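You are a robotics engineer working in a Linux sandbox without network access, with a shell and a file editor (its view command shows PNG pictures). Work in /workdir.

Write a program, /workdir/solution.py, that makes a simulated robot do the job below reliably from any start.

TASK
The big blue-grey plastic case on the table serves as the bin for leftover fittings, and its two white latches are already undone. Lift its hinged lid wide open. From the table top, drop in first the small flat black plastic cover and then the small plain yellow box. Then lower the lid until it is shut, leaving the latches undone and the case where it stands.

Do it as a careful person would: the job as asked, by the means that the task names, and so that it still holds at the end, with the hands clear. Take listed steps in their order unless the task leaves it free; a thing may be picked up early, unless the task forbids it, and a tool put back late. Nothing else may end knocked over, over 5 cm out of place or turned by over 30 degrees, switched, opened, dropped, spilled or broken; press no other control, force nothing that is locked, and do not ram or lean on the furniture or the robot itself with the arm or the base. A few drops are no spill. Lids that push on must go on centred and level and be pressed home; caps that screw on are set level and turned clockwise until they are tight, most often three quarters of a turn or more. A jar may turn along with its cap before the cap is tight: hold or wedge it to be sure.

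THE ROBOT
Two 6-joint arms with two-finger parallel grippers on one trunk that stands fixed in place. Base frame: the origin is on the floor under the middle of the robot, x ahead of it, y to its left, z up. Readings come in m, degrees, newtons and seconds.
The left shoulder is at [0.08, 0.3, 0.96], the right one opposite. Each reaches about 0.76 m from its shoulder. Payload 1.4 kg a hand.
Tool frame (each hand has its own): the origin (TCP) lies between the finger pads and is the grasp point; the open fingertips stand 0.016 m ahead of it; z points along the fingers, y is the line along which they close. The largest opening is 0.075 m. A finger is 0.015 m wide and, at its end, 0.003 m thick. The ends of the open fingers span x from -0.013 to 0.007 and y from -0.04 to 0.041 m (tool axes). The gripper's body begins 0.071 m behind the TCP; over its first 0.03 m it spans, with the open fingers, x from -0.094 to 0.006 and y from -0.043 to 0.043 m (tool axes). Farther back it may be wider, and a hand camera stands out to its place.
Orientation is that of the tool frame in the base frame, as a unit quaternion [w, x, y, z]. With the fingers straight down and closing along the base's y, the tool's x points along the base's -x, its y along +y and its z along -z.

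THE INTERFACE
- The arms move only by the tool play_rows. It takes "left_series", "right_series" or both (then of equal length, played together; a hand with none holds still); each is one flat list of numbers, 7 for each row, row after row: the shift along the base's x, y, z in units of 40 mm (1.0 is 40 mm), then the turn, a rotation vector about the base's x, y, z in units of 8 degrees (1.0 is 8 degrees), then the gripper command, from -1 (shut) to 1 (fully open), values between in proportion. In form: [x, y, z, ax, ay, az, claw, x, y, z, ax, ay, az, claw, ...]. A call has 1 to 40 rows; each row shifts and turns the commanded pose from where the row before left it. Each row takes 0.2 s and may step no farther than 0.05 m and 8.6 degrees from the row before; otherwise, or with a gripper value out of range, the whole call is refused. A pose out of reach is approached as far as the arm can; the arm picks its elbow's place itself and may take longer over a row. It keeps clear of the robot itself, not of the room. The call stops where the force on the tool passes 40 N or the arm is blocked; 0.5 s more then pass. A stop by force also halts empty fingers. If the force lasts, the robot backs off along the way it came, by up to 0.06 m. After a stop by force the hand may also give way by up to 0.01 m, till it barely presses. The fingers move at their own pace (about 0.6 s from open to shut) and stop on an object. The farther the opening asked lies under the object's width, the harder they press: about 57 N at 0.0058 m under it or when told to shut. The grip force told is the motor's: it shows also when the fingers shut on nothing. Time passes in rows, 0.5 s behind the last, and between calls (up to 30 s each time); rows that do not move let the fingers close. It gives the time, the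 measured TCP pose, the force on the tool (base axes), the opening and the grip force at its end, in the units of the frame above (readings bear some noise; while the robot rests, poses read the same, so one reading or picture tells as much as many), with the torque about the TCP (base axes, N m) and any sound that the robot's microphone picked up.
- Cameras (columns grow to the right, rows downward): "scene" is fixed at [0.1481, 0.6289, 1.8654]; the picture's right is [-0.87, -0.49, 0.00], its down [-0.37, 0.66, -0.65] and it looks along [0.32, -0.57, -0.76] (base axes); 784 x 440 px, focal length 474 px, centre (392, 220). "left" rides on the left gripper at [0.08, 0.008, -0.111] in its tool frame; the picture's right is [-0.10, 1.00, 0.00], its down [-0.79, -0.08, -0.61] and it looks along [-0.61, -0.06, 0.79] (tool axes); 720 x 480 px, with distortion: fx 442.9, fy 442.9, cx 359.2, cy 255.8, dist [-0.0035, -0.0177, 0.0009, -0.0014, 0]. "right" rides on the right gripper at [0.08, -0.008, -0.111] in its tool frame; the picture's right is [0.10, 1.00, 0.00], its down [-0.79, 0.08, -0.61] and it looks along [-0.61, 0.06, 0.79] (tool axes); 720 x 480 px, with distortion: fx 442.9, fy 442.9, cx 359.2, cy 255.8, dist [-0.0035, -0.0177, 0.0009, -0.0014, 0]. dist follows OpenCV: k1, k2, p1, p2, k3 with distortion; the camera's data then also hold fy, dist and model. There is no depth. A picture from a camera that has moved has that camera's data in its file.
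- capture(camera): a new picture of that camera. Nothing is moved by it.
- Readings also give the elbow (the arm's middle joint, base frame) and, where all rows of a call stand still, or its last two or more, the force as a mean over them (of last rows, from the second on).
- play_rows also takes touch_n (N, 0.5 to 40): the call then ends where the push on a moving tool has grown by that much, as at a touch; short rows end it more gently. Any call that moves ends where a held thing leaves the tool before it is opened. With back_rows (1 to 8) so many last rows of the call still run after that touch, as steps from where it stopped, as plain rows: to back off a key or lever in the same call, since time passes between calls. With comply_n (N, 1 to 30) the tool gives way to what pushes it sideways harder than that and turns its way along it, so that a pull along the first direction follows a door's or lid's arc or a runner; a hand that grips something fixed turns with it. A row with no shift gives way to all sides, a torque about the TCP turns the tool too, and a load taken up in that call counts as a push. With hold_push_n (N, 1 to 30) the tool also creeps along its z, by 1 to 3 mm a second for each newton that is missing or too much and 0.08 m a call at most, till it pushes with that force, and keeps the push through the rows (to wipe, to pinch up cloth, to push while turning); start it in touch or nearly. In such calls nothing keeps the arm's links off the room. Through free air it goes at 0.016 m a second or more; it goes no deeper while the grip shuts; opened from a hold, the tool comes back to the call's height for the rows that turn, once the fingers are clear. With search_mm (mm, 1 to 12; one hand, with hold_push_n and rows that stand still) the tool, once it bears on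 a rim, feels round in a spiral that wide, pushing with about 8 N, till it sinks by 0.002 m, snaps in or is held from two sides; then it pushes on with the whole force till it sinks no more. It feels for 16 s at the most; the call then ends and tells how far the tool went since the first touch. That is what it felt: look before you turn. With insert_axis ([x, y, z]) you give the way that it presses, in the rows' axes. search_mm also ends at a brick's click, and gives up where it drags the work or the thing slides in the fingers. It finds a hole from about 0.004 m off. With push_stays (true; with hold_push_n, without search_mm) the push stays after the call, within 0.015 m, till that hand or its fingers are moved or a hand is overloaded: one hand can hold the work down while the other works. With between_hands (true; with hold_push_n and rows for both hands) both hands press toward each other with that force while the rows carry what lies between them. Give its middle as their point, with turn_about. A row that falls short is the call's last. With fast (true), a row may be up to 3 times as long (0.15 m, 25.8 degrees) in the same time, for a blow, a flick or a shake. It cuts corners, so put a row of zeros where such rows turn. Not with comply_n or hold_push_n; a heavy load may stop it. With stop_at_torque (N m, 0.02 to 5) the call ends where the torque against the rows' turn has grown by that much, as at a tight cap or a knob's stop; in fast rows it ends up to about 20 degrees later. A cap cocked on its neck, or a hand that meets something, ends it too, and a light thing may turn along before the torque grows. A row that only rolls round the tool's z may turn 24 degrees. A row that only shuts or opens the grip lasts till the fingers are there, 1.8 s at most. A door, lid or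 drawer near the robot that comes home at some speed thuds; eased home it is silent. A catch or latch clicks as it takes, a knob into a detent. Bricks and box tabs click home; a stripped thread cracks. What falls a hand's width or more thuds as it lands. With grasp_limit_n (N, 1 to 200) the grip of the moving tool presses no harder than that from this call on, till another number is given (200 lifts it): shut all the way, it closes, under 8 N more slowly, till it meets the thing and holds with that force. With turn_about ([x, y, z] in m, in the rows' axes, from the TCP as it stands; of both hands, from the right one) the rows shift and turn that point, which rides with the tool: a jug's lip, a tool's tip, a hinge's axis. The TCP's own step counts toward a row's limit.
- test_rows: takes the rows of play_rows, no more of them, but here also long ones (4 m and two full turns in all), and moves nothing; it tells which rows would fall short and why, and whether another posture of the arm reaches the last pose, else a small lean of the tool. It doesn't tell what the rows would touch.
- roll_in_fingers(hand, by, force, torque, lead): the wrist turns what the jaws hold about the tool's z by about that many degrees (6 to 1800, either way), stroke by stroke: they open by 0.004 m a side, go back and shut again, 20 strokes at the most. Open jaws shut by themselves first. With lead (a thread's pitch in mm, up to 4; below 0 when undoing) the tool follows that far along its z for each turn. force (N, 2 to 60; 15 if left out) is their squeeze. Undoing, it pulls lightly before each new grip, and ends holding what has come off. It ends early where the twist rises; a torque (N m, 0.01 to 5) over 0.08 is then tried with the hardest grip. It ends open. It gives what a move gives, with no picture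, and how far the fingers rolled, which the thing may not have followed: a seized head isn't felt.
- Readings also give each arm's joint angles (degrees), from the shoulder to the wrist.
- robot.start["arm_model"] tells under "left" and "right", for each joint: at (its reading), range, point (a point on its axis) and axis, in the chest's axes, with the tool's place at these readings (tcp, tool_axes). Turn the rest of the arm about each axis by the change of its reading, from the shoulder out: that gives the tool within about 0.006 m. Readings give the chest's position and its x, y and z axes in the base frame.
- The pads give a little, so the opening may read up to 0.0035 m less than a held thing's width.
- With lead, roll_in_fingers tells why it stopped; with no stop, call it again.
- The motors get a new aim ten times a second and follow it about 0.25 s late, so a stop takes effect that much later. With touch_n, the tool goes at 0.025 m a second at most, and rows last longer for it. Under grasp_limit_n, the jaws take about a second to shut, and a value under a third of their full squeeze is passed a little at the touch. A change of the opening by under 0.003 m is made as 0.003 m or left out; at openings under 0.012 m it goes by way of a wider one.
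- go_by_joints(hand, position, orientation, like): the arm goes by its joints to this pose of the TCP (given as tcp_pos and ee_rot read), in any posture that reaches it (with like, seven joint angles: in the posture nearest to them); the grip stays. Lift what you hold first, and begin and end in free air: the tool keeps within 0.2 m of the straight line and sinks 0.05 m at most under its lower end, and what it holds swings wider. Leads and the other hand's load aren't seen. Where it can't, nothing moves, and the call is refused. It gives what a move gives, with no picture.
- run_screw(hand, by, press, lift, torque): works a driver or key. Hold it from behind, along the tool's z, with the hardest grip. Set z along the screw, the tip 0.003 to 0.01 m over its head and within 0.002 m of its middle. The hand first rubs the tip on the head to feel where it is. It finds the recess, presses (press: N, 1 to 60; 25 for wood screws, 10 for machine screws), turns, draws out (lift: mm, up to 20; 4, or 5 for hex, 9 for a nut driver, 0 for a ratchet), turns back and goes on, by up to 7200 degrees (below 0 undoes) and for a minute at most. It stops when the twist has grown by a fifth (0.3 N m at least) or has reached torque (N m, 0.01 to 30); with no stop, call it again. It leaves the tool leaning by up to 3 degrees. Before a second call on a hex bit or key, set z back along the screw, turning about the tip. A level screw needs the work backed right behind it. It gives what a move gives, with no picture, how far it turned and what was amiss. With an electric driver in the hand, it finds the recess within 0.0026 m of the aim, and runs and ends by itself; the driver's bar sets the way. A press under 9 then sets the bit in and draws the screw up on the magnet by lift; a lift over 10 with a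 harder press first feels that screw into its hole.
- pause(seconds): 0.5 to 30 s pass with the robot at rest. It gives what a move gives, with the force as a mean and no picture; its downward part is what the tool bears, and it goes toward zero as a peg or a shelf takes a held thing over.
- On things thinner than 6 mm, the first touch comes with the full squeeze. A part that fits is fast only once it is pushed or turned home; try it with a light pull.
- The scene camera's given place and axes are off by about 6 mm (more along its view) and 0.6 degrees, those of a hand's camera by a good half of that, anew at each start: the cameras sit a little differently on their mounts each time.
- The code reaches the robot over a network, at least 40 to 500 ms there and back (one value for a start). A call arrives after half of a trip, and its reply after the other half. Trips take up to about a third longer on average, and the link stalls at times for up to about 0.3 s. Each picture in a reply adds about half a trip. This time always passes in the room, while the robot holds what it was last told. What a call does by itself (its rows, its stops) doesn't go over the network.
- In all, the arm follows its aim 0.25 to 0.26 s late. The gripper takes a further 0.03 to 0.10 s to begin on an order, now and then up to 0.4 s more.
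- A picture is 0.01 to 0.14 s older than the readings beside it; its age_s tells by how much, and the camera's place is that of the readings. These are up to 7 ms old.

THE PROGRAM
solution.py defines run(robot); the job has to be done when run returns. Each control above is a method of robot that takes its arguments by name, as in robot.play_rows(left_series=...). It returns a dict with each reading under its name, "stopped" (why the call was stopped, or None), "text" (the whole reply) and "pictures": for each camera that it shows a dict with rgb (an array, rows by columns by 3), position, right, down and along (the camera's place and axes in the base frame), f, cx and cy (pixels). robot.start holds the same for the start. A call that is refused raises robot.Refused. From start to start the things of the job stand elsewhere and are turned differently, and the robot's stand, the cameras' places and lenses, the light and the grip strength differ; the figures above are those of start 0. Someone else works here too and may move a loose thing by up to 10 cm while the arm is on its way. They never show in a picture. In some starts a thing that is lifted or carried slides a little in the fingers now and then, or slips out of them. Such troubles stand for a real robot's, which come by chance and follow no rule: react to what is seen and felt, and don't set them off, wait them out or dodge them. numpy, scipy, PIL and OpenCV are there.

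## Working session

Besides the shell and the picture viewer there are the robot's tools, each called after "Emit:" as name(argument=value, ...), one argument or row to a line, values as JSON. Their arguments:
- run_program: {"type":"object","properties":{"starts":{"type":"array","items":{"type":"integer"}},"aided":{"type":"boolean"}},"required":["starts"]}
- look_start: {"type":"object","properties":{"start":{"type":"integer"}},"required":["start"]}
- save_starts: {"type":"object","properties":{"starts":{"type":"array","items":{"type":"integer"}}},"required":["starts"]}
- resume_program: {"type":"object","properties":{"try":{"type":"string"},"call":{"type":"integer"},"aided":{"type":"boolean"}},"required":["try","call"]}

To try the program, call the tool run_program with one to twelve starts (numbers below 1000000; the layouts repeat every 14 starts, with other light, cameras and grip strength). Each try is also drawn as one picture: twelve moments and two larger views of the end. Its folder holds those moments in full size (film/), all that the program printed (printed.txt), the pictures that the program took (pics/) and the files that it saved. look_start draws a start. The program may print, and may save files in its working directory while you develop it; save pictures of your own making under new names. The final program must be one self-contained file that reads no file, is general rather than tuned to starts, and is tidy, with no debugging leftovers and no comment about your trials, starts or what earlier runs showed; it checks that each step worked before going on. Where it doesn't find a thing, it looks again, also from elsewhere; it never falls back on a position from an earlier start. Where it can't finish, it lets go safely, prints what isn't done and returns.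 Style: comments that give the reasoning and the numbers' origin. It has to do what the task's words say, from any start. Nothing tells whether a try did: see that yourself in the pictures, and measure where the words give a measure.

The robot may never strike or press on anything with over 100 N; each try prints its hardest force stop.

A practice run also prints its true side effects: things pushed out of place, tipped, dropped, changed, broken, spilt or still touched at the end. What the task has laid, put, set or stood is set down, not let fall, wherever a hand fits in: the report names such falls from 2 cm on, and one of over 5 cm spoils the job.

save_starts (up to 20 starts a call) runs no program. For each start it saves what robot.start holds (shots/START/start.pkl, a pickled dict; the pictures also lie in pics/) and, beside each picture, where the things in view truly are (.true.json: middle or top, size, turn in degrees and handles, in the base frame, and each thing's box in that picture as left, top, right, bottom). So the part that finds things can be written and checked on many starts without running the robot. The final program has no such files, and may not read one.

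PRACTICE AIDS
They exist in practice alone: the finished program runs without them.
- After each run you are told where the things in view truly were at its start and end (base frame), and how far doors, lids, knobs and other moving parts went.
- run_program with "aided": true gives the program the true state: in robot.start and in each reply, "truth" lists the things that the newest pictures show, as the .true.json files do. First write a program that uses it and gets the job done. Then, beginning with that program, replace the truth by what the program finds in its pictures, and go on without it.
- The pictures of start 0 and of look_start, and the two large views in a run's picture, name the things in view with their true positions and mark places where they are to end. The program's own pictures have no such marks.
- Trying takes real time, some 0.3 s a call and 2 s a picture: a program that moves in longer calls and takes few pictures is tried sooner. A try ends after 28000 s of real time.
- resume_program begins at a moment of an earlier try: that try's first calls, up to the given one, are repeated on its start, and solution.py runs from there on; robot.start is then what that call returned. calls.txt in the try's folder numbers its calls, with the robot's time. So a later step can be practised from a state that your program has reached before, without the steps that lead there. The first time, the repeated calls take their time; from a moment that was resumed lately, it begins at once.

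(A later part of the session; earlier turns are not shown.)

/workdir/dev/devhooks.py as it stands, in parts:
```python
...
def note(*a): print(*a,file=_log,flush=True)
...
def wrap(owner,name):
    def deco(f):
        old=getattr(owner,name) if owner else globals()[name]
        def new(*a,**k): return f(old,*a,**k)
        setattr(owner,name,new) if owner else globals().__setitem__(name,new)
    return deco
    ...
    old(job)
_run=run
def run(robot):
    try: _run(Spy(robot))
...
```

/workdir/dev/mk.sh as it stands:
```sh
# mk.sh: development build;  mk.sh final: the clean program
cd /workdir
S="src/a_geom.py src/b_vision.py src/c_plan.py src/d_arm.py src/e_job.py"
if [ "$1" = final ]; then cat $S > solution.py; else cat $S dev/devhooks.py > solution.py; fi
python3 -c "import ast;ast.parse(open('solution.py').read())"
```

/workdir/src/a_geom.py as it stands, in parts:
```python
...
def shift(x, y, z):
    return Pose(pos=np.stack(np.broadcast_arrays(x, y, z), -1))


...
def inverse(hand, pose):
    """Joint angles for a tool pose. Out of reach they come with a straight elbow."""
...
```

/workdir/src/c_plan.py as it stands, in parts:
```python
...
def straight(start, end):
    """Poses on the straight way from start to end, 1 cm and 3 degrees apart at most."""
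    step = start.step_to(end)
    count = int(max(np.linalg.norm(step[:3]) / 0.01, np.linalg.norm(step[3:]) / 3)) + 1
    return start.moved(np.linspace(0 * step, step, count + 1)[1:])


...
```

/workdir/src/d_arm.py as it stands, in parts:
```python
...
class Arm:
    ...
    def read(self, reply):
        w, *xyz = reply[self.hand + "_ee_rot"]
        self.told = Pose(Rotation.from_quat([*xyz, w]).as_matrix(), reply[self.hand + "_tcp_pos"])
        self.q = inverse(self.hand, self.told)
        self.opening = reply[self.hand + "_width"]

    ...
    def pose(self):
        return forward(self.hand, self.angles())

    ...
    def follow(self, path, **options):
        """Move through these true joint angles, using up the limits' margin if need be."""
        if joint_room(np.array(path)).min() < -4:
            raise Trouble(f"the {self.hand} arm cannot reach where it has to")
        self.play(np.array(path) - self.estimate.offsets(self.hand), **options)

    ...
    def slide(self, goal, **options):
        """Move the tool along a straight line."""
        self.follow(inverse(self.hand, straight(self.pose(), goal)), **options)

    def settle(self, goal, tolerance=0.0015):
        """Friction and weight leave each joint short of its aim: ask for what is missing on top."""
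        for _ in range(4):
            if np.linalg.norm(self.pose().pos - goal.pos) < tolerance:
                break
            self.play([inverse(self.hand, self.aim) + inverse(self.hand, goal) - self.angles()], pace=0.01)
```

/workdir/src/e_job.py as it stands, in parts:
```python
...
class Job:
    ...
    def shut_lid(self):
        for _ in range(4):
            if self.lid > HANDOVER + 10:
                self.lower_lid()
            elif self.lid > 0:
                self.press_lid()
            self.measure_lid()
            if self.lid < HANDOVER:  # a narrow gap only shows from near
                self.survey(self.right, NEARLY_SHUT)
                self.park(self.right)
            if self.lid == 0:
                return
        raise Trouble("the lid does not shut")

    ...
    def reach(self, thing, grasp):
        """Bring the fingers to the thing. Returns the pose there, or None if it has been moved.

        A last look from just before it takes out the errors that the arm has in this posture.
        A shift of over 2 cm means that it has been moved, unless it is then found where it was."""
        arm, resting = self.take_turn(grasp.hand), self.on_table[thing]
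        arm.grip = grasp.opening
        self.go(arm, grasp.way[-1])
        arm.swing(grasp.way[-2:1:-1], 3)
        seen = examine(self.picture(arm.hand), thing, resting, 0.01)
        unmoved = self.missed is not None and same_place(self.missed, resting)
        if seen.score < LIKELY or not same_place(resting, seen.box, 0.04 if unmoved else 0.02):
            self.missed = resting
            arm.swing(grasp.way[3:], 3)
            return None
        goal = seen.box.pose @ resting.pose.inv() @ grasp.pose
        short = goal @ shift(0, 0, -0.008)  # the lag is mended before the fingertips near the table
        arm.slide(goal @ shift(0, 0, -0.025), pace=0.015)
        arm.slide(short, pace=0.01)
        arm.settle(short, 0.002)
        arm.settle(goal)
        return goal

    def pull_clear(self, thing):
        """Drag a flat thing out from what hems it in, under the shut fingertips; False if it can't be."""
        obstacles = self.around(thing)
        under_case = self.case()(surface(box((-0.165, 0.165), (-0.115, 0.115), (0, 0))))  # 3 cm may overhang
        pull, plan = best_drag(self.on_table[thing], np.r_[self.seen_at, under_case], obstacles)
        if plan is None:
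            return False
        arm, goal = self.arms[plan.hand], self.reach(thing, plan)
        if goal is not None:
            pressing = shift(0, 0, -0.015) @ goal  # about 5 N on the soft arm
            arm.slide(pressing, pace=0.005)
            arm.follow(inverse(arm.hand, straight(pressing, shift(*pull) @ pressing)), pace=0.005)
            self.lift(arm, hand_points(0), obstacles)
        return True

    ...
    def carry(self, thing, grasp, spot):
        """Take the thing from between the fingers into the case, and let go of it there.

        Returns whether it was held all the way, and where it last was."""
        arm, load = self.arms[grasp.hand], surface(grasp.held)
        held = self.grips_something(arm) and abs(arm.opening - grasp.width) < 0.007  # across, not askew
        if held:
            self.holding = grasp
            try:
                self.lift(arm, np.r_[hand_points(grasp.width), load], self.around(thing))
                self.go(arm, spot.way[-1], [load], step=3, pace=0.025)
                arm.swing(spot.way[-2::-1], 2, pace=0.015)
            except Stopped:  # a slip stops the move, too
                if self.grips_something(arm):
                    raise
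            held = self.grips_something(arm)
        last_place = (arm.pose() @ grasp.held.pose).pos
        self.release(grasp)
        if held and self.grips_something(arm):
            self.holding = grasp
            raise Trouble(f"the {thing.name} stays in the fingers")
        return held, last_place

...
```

View /workdir/dev/z.png

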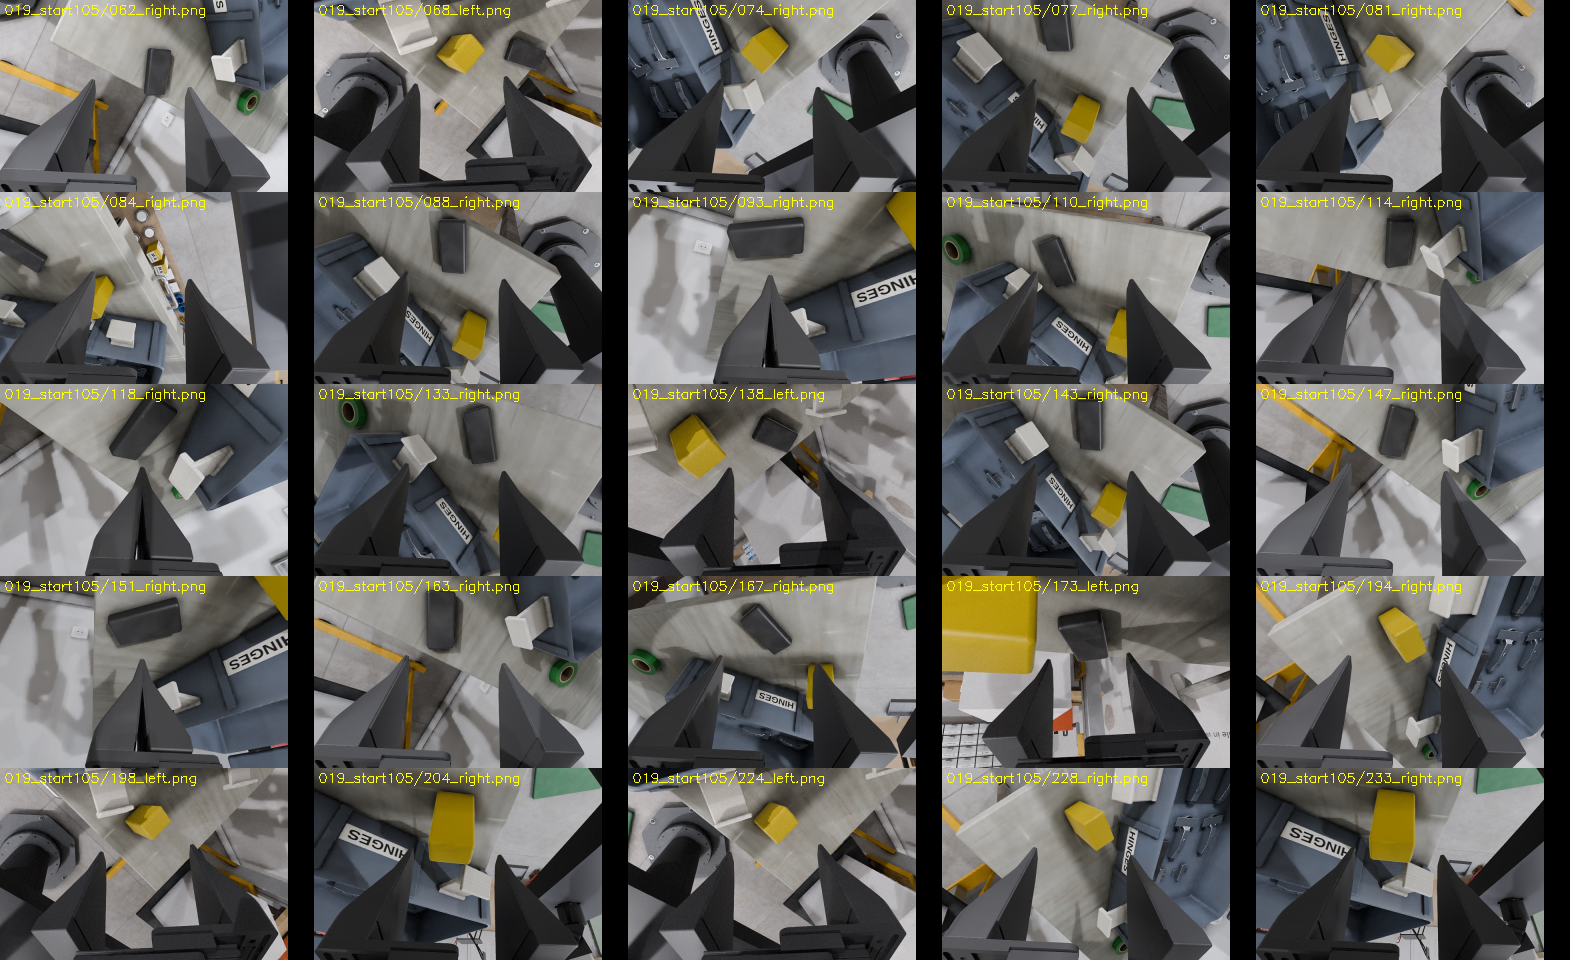

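```bash
cd /workdir && python3 - <<'E'
def sub(f,a,b):
    s=open(f).read(); assert s.count(a)==1,(f,a,s.count(a)); open(f,'w').write(s.replace(a,b))
sub('src/d_arm.py','''    def settle(self, goal, tolerance=0.0015):
''','''    def settle(self, goal, tolerance=0.0015, rounds=4):
''')
sub('src/d_arm.py','        for _ in range(4):\n            if np.linalg.norm(self.pose()','        for _ in range(rounds):\n            if np.linalg.norm(self.pose()')
sub('src/e_job.py','''            pressing = shift(0, 0, -0.015) @ goal  # about 5 N on the soft arm
            arm.slide(pressing, pace=0.005)
            arm.follow(inverse(arm.hand, straight(pressing, shift(*pull) @ pressing)), pace=0.005)
''','''            arm.slide(shift(0, 0, -0.015) @ goal, pace=0.005)  # about 5 N on the soft arm
            arm.settle(shift(*pull) @ arm.pose(), 0.005, rounds=2)  # the pull, then what friction held back
''')
sub('src/e_job.py','''            self.missed = resting
''','''            print(f"The {thing.name} is not where it was seen.")
            self.missed = resting
''')
sub('src/e_job.py','''        last_place = (arm.pose() @ grasp.held.pose).pos
''','''        if not held:
            print(f"The {thing.name} {'slipped out of' if self.holding else 'is not well in'} the fingers.")
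        last_place = (arm.pose() @ grasp.held.pose).pos
''')
sub('dev/devhooks.py','_run=run\n','''@wrap(Arm,'settle')
def _(old,arm,goal,tolerance=0.0015,rounds=4):
    if rounds!=2: return old(arm,goal,tolerance,rounds)
    p0=arm.pose().pos
    for k in range(2):
        old(arm,goal,tolerance,1); note('DRAG',arm.hand,'asked',(goal.pos-p0)*1e3,'went',(arm.pose().pos-p0)*1e3,'aim-told',(arm.aim.pos-arm.told.pos)*1e3,LAST['force'])
_run=run
''')
E
bash dev/mk.sh
```

```text
(no output)
```

Emit:
run_program(
  starts=[105,103,7,19],
  aided=true,
)

```text
start 105: the program ran to its end; ended at 410 s after 183 calls; force stops 0; side effects: none; picture: runs/020_start105/film.png
truly, at the start (base frame, m): hinge case lid middle [0.57, 0.159, 0.994], turned to -0.0 degrees (shut 0.0, open 100.0); stay cover middle [0.503, -0.121, 0.888], turned 116.0 degrees; hinge case middle [0.57, 0.16, 0.93], turned -30.0 degrees; bit box middle [0.41, -0.01, 0.919], turned -180.0 degrees; hinge case right latch middle [0.574, -0.053, 0.952], turned to 80.0 degrees (shut 0.0, open 80.0); pipe bender lever middle [0.532, 0.592, 0.945], turned to 0.0 degrees (shut 0.0, open 100.0); hinge case left latch middle [0.384, 0.057, 0.952], turned to 80.0 degrees (shut 0.0, open 80.0); socket parts drawer middle [0.524, 0.157, 0.749], slid to 0.0 (shut 0.0, open 0.372); breakers drawer middle [0.524, 0.612, 0.749], slid to 0.0 (shut 0.0, open 0.372); small wall unit middle [0.41, -0.68, 0.725], turned -90.0 degrees
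truly, at the end (base frame, m): hinge case lid middle [0.57, 0.159, 0.994], turned to -0.0 degrees (shut 0.0, open 100.0); stay cover middle [0.561, 0.122, 0.911], turned 107.0 degrees; hinge case middle [0.57, 0.16, 0.93], turned -30.0 degrees; bit box middle [0.446, 0.173, 0.911], turned 150.0 degrees; cup hinge middle [0.509, 0.302, 0.895], turned -36.0 degrees; pipe bender lever middle [0.532, 0.592, 0.945], turned to 0.0 degrees (shut 0.0, open 100.0); cup hinge middle [0.464, 0.224, 0.895], turned -28.0 degrees; cup hinge middle [0.612, 0.241, 0.895], turned -24.0 degrees; hinge case left latch middle [0.384, 0.057, 0.952], turned to 80.0 degrees (shut 0.0, open 80.0); cup hinge middle [0.568, 0.165, 0.895], turned -35.0 degrees; small wall unit middle [0.41, -0.68, 0.725], turned -90.0 degrees
truly, parts that move: hinge case lid turns from 0 (shut) to 100 (open) degrees: -0 at the start, -0 to 95.8 on the way, -0 at the end; hinge case right latch turns from 0 (shut) to 80 (open) degrees: 80 at the start, 80 to 80 on the way, 80 at the end; pipe bender lever turns from 0 (shut) to 100 (open) degrees: 0 at the start, 0 to 0 on the way, 0 at the end; hinge case left latch turns from 0 (shut) to 80 (open) degrees: 80 at the start, 80 to 80 on the way, 80 at the end; socket parts drawer slides from 0 (shut) to 372 (open) mm: 0 at the start, 0 to 0 on the way, 0 at the end; breakers drawer slides from 0 (shut) to 372 (open) mm: 0 at the start, 0 to 0 on the way, 0 at the end
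Done: the cover and the box are in the case, and its lid is shut.

start 103: the program ran to its end; ended at 436 s after 183 calls; force stops 0; side effects: none; picture: runs/020_start103/film.png
truly, at the start (base frame, m): hinge case lid middle [0.57, 0.109, 0.994], turned to -0.0 degrees (shut 0.0, open 100.0); stay cover middle [0.553, -0.163, 0.888], turned -30.0 degrees; hinge case middle [0.57, 0.11, 0.93], turned -30.0 degrees; bit box middle [0.41, -0.06, 0.919], turned -180.0 degrees; hinge case right latch middle [0.574, -0.103, 0.952], turned to 80.0 degrees (shut 0.0, open 80.0); hinge case left latch middle [0.384, 0.007, 0.952], turned to 80.0 degrees (shut 0.0, open 80.0); socket parts drawer middle [0.524, 0.107, 0.749], slid to 0.0 (shut 0.0, open 0.372); pipe bender lever middle [0.532, 0.542, 0.945], turned to 0.0 degrees (shut 0.0, open 100.0); last length of the pipe in the bender middle [0.58, 0.524, 0.92], turned to 0.0 degrees (shut 0.0, open 30.0); breakers drawer middle [0.524, 0.562, 0.749], slid to 0.0 (shut 0.0, open 0.372); fourth length of the pipe in the bender middle [0.58, 0.608, 0.92], turned to 0.0 degrees (shut 0.0, open 23.0); third length of the pipe in the bender middle [0.58, 0.631, 0.92], turned to 0.0 degrees (shut 0.0, open 23.0); insulating tape middle [0.79, -0.11, 0.889], turned -90.0 degrees
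truly, at the end (base frame, m): hinge case lid middle [0.572, 0.109, 0.994], turned to -0.0 degrees (shut 0.0, open 100.0); stay cover middle [0.593, 0.047, 0.897], turned -45.0 degrees; hinge case middle [0.572, 0.11, 0.93], turned -30.0 degrees; bit box middle [0.446, 0.113, 0.924], turned 145.0 degrees; pipe bender lever middle [0.532, 0.542, 0.945], turned to 0.0 degrees (shut 0.0, open 100.0); last length of the pipe in the bender middle [0.58, 0.524, 0.92], turned to 0.0 degrees (shut 0.0, open 30.0); cup hinge middle [0.511, 0.252, 0.895], turned -36.0 degrees; fourth length of the pipe in the bender middle [0.58, 0.608, 0.92], turned to 0.0 degrees (shut 0.0, open 23.0); cup hinge middle [0.466, 0.173, 0.895], turned -28.0 degrees; third length of the pipe in the bender middle [0.58, 0.631, 0.92], turned to 0.0 degrees (shut 0.0, open 23.0); breakers drawer middle [0.524, 0.562, 0.749], slid to 0.0 (shut 0.0, open 0.372); cup hinge middle [0.421, 0.094, 0.895], turned -30.0 degrees; cup hinge middle [0.614, 0.191, 0.895], turned -24.0 degrees
truly, parts that move: hinge case lid turns from 0 (shut) to 100 (open) degrees: -0 at the start, -0 to 96 on the way, -0 at the end; hinge case right latch turns from 0 (shut) to 80 (open) degrees: 80 at the start, 80 to 80 on the way, 80 at the end; hinge case left latch turns from 0 (shut) to 80 (open) degrees: 80 at the start, 80 to 80 on the way, 80 at the end; socket parts drawer slides from 0 (shut) to 372 (open) mm: 0 at the start, 0 to 0 on the way, 0 at the end; pipe bender lever turns from 0 (shut) to 100 (open) degrees: 0 at the start, 0 to 0 on the way, 0 at the end; last length of the pipe in the bender turns from 0 (shut) to 30 (open) degrees: 0 at the start, 0 to 0 on the way, 0 at the end; breakers drawer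 slides from 0 (shut) to 372 (open) mm: 0 at the start, 0 to 0 on the way, 0 at the end; fourth length of the pipe in the bender turns from 0 (shut) to 23 (open) degrees: 0 at the start, 0 to 0 on the way, 0 at the end
The black cover slipped out of the fingers.
Done: the cover and the box are in the case, and its lid is shut.

start 7: the program ran to its end; ended at 499 s after 237 calls; force stops 0; side effects: none; picture: runs/020_start7/film.png
truly, at the start (base frame, m): hinge case lid middle [0.57, 0.159, 0.994], turned to -0.0 degrees (shut 0.0, open 100.0); stay cover middle [0.503, -0.121, 0.888], turned 116.0 degrees; hinge case middle [0.57, 0.16, 0.93], turned -30.0 degrees; bit box middle [0.41, -0.01, 0.919], turned -180.0 degrees; hinge case right latch middle [0.574, -0.053, 0.952], turned to 80.0 degrees (shut 0.0, open 80.0); pipe bender lever middle [0.532, 0.592, 0.945], turned to 0.0 degrees (shut 0.0, open 100.0); hinge case left latch middle [0.384, 0.057, 0.952], turned to 80.0 degrees (shut 0.0, open 80.0); socket parts drawer middle [0.524, 0.157, 0.749], slid to 0.0 (shut 0.0, open 0.372); last length of the pipe in the bender middle [0.58, 0.574, 0.92], turned to 0.0 degrees (shut 0.0, open 30.0); breakers drawer middle [0.524, 0.612, 0.749], slid to 0.0 (shut 0.0, open 0.372); fourth length of the pipe in the bender middle [0.58, 0.658, 0.92], turned to 0.0 degrees (shut 0.0, open 23.0); small wall unit middle [0.41, -0.68, 0.725], turned -90.0 degrees; third length of the pipe in the bender middle [0.58, 0.681, 0.92], turned to 0.0 degrees (shut 0.0, open 23.0); pipe bender roller middle [0.556, 0.71, 0.92], turned to 0.0 degrees (shut 0.0, open 360.0)
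truly, at the end (base frame, m): hinge case lid middle [0.57, 0.16, 0.994], turned to -0.0 degrees (shut 0.0, open 100.0); stay cover middle [0.542, 0.131, 0.902], turned 135.0 degrees; hinge case middle [0.57, 0.16, 0.93], turned -30.0 degrees; bit box middle [0.464, 0.165, 0.911], turned 163.0 degrees; pipe bender lever middle [0.532, 0.592, 0.945], turned to 0.0 degrees (shut 0.0, open 100.0); cup hinge middle [0.509, 0.302, 0.895], turned -36.0 degrees; cup hinge middle [0.464, 0.224, 0.895], turned -28.0 degrees; last length of the pipe in the bender middle [0.58, 0.574, 0.92], turned to 0.0 degrees (shut 0.0, open 30.0); fourth length of the pipe in the bender middle [0.58, 0.658, 0.92], turned to 0.0 degrees (shut 0.0, open 23.0); third length of the pipe in the bender middle [0.58, 0.681, 0.92], turned to 0.0 degrees (shut 0.0, open 23.0); pipe bender roller middle [0.556, 0.71, 0.92], turned to 0.0 degrees (shut 0.0, open 360.0); cup hinge middle [0.612, 0.242, 0.895], turned -24.0 degrees; hinge case left latch middle [0.384, 0.058, 0.952], turned to 80.0 degrees (shut 0.0, open 80.0); cup hinge middle [0.568, 0.165, 0.895], turned -35.0 degrees; breakers drawer middle [0.524, 0.612, 0.749], slid to 0.0 (shut 0.0, open 0.372); small wall unit middle [0.41, -0.68, 0.725], turned -90.0 degrees
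truly, parts that move: hinge case lid turns from 0 (shut) to 100 (open) degrees: -0 at the start, -0 to 96.3 on the way, -0 at the end; hinge case right latch turns from 0 (shut) to 80 (open) degrees: 80 at the start, 80 to 80 on the way, 80 at the end; pipe bender lever turns from 0 (shut) to 100 (open) degrees: 0 at the start, 0 to 0 on the way, 0 at the end; hinge case left latch turns from 0 (shut) to 80 (open) degrees: 80 at the start, 80 to 80 on the way, 80 at the end; socket parts drawer slides from 0 (shut) to 372 (open) mm: 0 at the start, 0 to 0 on the way, 0 at the end; last length of the pipe in the bender turns from 0 (shut) to 30 (open) degrees: 0 at the start, 0 to 0 on the way, 0 at the end; breakers drawer slides from 0 (shut) to 372 (open) mm: 0 at the start, 0 to 0 on the way, 0 at the end; fourth length of the pipe in the bender turns from 0 (shut) to 23 (open) degrees: 0 at the start, 0 to 0 on the way, 0 at the end
The black cover slipped out of the fingers.
The black cover slipped out of the fingers.
The black cover slipped out of the fingers.
Done: the cover and the box are in the case, and its lid is shut.

start 19: the program ran to its end; ended at 364 s after 168 calls; force stops 0; side effects: none; picture: runs/020_start19/film.png
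truly, at the start (base frame, m): hinge case lid middle [0.57, 0.109, 0.994], turned to -0.0 degrees (shut 0.0, open 100.0); stay cover middle [0.553, -0.163, 0.888], turned -30.0 degrees; hinge case middle [0.57, 0.11, 0.93], turned -30.0 degrees; bit box middle [0.41, -0.06, 0.919], turned -180.0 degrees; hinge case right latch middle [0.574, -0.103, 0.952], turned to 80.0 degrees (shut 0.0, open 80.0); hinge case left latch middle [0.384, 0.007, 0.952], turned to 80.0 degrees (shut 0.0, open 80.0); socket parts drawer middle [0.524, 0.107, 0.749], slid to 0.0 (shut 0.0, open 0.372); pipe bender lever middle [0.532, 0.542, 0.945], turned to 0.0 degrees (shut 0.0, open 100.0); last length of the pipe in the bender middle [0.58, 0.524, 0.92], turned to 0.0 degrees (shut 0.0, open 30.0); breakers drawer middle [0.524, 0.562, 0.749], slid to 0.0 (shut 0.0, open 0.372); fourth length of the pipe in the bender middle [0.58, 0.608, 0.92], turned to 0.0 degrees (shut 0.0, open 23.0); insulating tape middle [0.79, -0.11, 0.889], turned -90.0 degrees
truly, at the end (base frame, m): hinge case lid middle [0.57, 0.109, 0.994], turned to -0.0 degrees (shut 0.0, open 100.0); stay cover middle [0.532, 0.199, 0.9], turned -29.0 degrees; hinge case middle [0.57, 0.11, 0.93], turned -30.0 degrees; bit box middle [0.502, 0.193, 0.92], turned -167.0 degrees; pipe bender lever middle [0.532, 0.542, 0.945], turned to 0.0 degrees (shut 0.0, open 100.0); last length of the pipe in the bender middle [0.58, 0.524, 0.92], turned to 0.0 degrees (shut 0.0, open 30.0); cup hinge middle [0.509, 0.253, 0.895], turned -36.0 degrees; fourth length of the pipe in the bender middle [0.58, 0.608, 0.92], turned to 0.0 degrees (shut 0.0, open 23.0); cup hinge middle [0.464, 0.173, 0.895], turned -29.0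 degrees; cup hinge middle [0.419, 0.096, 0.895], turned -29.0 degrees; cup hinge middle [0.612, 0.191, 0.895], turned -24.0 degrees
truly, parts that move: hinge case lid turns from 0 (shut) to 100 (open) degrees: -0 at the start, -0 to 95.5 on the way, -0 at the end; hinge case right latch turns from 0 (shut) to 80 (open) degrees: 80 at the start, 80 to 80 on the way, 80 at the end; hinge case left latch turns from 0 (shut) to 80 (open) degrees: 80 at the start, 80 to 80 on the way, 80 at the end; socket parts drawer slides from 0 (shut) to 372 (open) mm: 0 at the start, 0 to 0 on the way, 0 at the end; pipe bender lever turns from 0 (shut) to 100 (open) degrees: 0 at the start, 0 to 0 on the way, 0 at the end; last length of the pipe in the bender turns from 0 (shut) to 30 (open) degrees: 0 at the start, 0 to 0 on the way, 0 at the end; breakers drawer slides from 0 (shut) to 372 (open) mm: 0 at the start, 0 to 0 on the way, 0 at the end; fourth length of the pipe in the bender turns from 0 (shut) to 23 (open) degrees: 0 at the start, 0 to 0 on the way, 0 at the end
Done: the cover and the box are in the case, and its lid is shut.
```

```bash
cd /workdir && for d in runs/020*; do echo == $d; grep "^DRAG\|^PRE\|^PLAN\|^CARRY\|^STOP\|^PULL" $d/log.txt | sed "s/'//g;s/  */ /g;s/\[ /[/g" | cut -c1-150; done
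```

```text
== runs/020_start103
PLAN None
PRE 14 [-2.8 -0. 1.4 -0.2] (0.9, 16, [121 -245 6], -1, err, [-1 -1 -2], -1, 0)
DRAG right asked [-70. 0. 0.] went [-55. 2.8 0.3] aim-told [-21.6 -4.6 -18.5] [7.2 0.5 5.5]
DRAG right asked [-70. 0. 0.] went [-66.5 0.4 0.1] aim-told [-25.2 -5.2 -17.6] [1.1 -0.6 1.7]
PULL True
PLAN (right, 13, 13, 40)
PRE 17 [-0.9 1.2 0.9 0.4] (0.92, 16, [70 -274 7], 179, err, [0 -1 -1], 0, 0)
STOP 89 stopped in row 9 (right hand): the held thing left the tool; the commanded pose is now the measured one | [stopped in row 9 (right hand): the 
CARRY False [74. -271. 121.]
PLAN (left, 37, 4, 40)
PRE 21 [1.7 0.9 6.2 1.2] (0.8, 16, [74 -261 13], -179, err, [4 1 5], 1, 0)
CARRY True [59. -18. 39.]
PLAN (right, 9, 30, 42)
PRE 24 [0.5 0.2 0.2 -0.7] (0.99, 78, [-55 -226 39], 30, err, [-1 1 0], 0, 0)
CARRY True [-113. -68. 69.]
== runs/020_start105
PLAN (left, 51, 3, 40)
PRE 19 [1. 1.5 1. -0. ] (0.99, 16, [83 -275 7], 146, err, [1 2 -1], 0, 0)
DRAG right asked [-35. 0. 0.] went [-17.7 3.6 0.2] aim-told [-17.4 -4.1 -14.3] [6.7 1.6 5.1]
DRAG right asked [-35. 0. 0.] went [-33.8 1.3 -0. ] aim-told [-18.6 -5.5 -12.8] [2.3 0.1 4.1]
PULL True
PLAN (right, 4, 40, 40)
PRE 22 [-0.1 -0.1 0.9 -0. ] (0.8, 16, [55 -291 8], 147, err, [0 -1 0], 1, 0)
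CARRY True [-25. -40. 76.]
PLAN (right, 7, 46, 42)
PRE 25 [0.6 0.3 4.7 -0.5] (0.99, 78, [-54 -228 40], 30, err, [-1 -1 1], 0, 0)
CARRY True [-114. -68. 83.]
== runs/020_start19
PLAN None
PRE 14 [1.7 1.8 -0.6 0. ] (0.93, 16, [123 -248 6], 179, err, [2 -3 -2], -1, 0)
DRAG right asked [-70. 0. 0.] went [-53.6 2.9 0.4] aim-told [-19.1 -3.6 -18.9] [5.2 0.9 5.8]
DRAG right asked [-70. 0. 0.] went [-69.8 1.6 0.5] aim-told [-19.4 -5.5 -18.3] [5.7 1.1 3.7]
PULL True
PLAN (right, 14, 14, 40)
PRE 17 [-2. -0.8 -0.5 -0.2] (1.0, 16, [65 -277 6], -180, err, [-1 -2 -2], -1, 0)
CARRY True [-79. 10. 52.]
PLAN (right, 6, 33, 42)
PRE 20 [1.9 -2.5 -3.1 0.6] (0.95, 78, [-55 -228 39], -149, err, [-2 -1 0], 1, 0)
CARRY True [-116. 68. 70.]
== runs/020_start7
PLAN (left, 49, 4, 40)
PRE 14 [2.3 3.4 4.3 0.1] (0.94, 16, [84 -277 10], 147, err, [2 0 2], 1, 0)
DRAG right asked [-35. 0. 0.] went [-15.5 2.9 -0.6] aim-told [-21. -3.5 -15.9] [8. 1.7 7.4]
DRAG right asked [-35. 0. 0.] went [-33.7 1. -0.4] aim-told [-22.3 -4.7 -13.6] [5.5 2.6 4.8]
PULL True
PLAN (right, 5, 40, 40)
PRE 17 [-7.5 4.7 -5.5 -0.3] (0.82, 16, [49 -290 0], 147, err, [-5 2 -8], 1, 0)
STOP 95 stopped in row 11 (right hand): the held thing left the tool; the commanded pose is now the measured one | [stopped in row 11 (right hand): th
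CARRY False [46. -297. 136.]
PLAN (right, 2, 40, 40)
PRE 20 [-0.1 0.4 2.6 0.1] (0.79, 16, [56 -297 7], 143, err, [2 -5 -1], 0, 0)
STOP 119 stopped in row 8 (right hand): the held thing left the tool; the commanded pose is now the measured one | [stopped in row 8 (right hand): the
CARRY False [59. -293. 98.]
PLAN (right, 4, 35, 40)
PRE 23 [-1.7 6.3 -8.2 -0. ] (0.83, 16, [51 -288 -1], 144, err, [-4 4 -9], 0, 0)
STOP 142 stopped in row 11 (right hand): the held thing left the tool; the commanded pose is now the measured one | [stopped in row 11 (right hand): t
CARRY False [51. -294. 125.]
PLAN (right, 4, 39, 40)
PRE 26 [-1.7 6.9 -5.6 -0.6] (0.73, 16, [54 -287 4], 146, err, [-3 3 -4], 0, 0)
CARRY True [-27. -40. 77.]
PLAN (right, 6, 44, 42)
PRE 29 [0.8 0.9 2.2 -0.4] (1.0, 78, [-53 -227 41], 30, err, [1 0 2], 0, 0)
CARRY True [-114. -62. 81.]
```

```bash
cd /workdir && bash dev/mk.sh final; cp src/*.py old/v4/; awk 'length>112' solution.py | wc -l; grep -n "truth\|pickle\|DBG\|FORCE" solution.py; md5sum solution.py; grep -n "def straight" -A1 solution.py; grep -c "straight(" solution.py; sed -n '/def pull_clear/,/def stow_cover/p' solution.py
```

```text
0
daa5f2308743a3deb0d5e7b6b4581171  solution.py
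662:def straight(start, end):
663-    """Poses on the straight way from start to end, 1 cm and 3 degrees apart at most."""
2
    def pull_clear(self, thing):
        """Drag a flat thing out from what hems it in, under the shut fingertips; False if it can't be."""
        obstacles = self.around(thing)
        under_case = self.case()(surface(box((-0.165, 0.165), (-0.115, 0.115), (0, 0))))  # 3 cm may overhang
        pull, plan = best_drag(self.on_table[thing], np.r_[self.seen_at, under_case], obstacles)
        if plan is None:
            return False
        arm, goal = self.arms[plan.hand], self.reach(thing, plan)
        if goal is not None:
            arm.slide(shift(0, 0, -0.015) @ goal, pace=0.005)  # about 5 N on the soft arm
            arm.settle(shift(*pull) @ arm.pose(), 0.005, rounds=2)  # the pull, then what friction held back
            self.lift(arm, hand_points(0), obstacles)
        return True

    def grips_something(self, arm):
        """Shut the fingers: both things are thicker than 8 mm every way."""
        arm.set_grip(0, grasp_limit_n=SQUEEZE)
        return arm.opening > 0.008

    def release(self, grasp):
        arm = self.arms[grasp.hand]
        arm.set_grip(grasp.width + RELEASE)
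        self.holding = None
        self.lift(arm, hand_points(arm.grip), self.scenery())

    def carry(self, thing, grasp, spot):
        """Take the thing from between the fingers into the case, and let go of it there.

        Returns whether it was held all the way, and where it last was."""
        arm, load = self.arms[grasp.hand], surface(grasp.held)
        held = self.grips_something(arm) and abs(arm.opening - grasp.width) < 0.007  # across, not askew
        if held:
            self.holding = grasp
            try:
                self.lift(arm, np.r_[hand_points(grasp.width), load], self.around(thing))
                self.go(arm, spot.way[-1], [load], step=3, pace=0.025)
                arm.swing(spot.way[-2::-1], 2, pace=0.015)
            except Stopped:  # a slip stops the move, too
                if self.grips_something(arm):
                    raise
            held = self.grips_something(arm)
        if not held:
            print(f"The {thing.name} {'slipped out of' if self.holding else 'is not well in'} the fingers.")
        last_place = (arm.pose() @ grasp.held.pose).pos
        self.release(grasp)
        if held and self.grips_something(arm):
            self.holding = grasp
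            raise Trouble(f"the {thing.name} stays in the fingers")
        return held, last_place

    def stow(self, thing):
        """Get the thing from the table into the case, whatever happens to it on the way."""
        place = self.on_table[thing].pose.pos if thing in self.on_table else None
        over_case, pulls = False, 0
        for _ in range(10):
            if not self.find(thing, place):
                if over_case:  # it slipped above the case and lies nowhere round it
                    break
                raise Trouble(f"the {thing.name} is not to be seen")
            place, over_case = self.on_table[thing].pose.pos, False
            grasp, spot = self.choose_grasp(thing)
            # A grasp that costs over 0.04 is both tight and skew.
            if (grasp is None or grasp.cost > 0.04) and pulls < 3 and self.pull_clear(thing):
                pulls += 1
            elif grasp is None:
                raise Trouble(f"no hand can get round the {thing.name}")
            elif self.reach(thing, grasp) is not None:
                delivered, place = self.carry(thing, grasp, spot)
                if delivered:
                    break
                over_case = (abs(self.case().inv()(place)[:2]) < INSIDE + 0.03).all()
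                place[2] = TABLE + 0.02
        else:
            raise Trouble(f"the {thing.name} could not be held")
        self.on_table.pop(thing, None)
        self.in_case.append(Box(shift(*place[:2], TABLE + CONTENTS), np.array([0.035, 0.035, 0.02])))

    def stow_cover(self):
```

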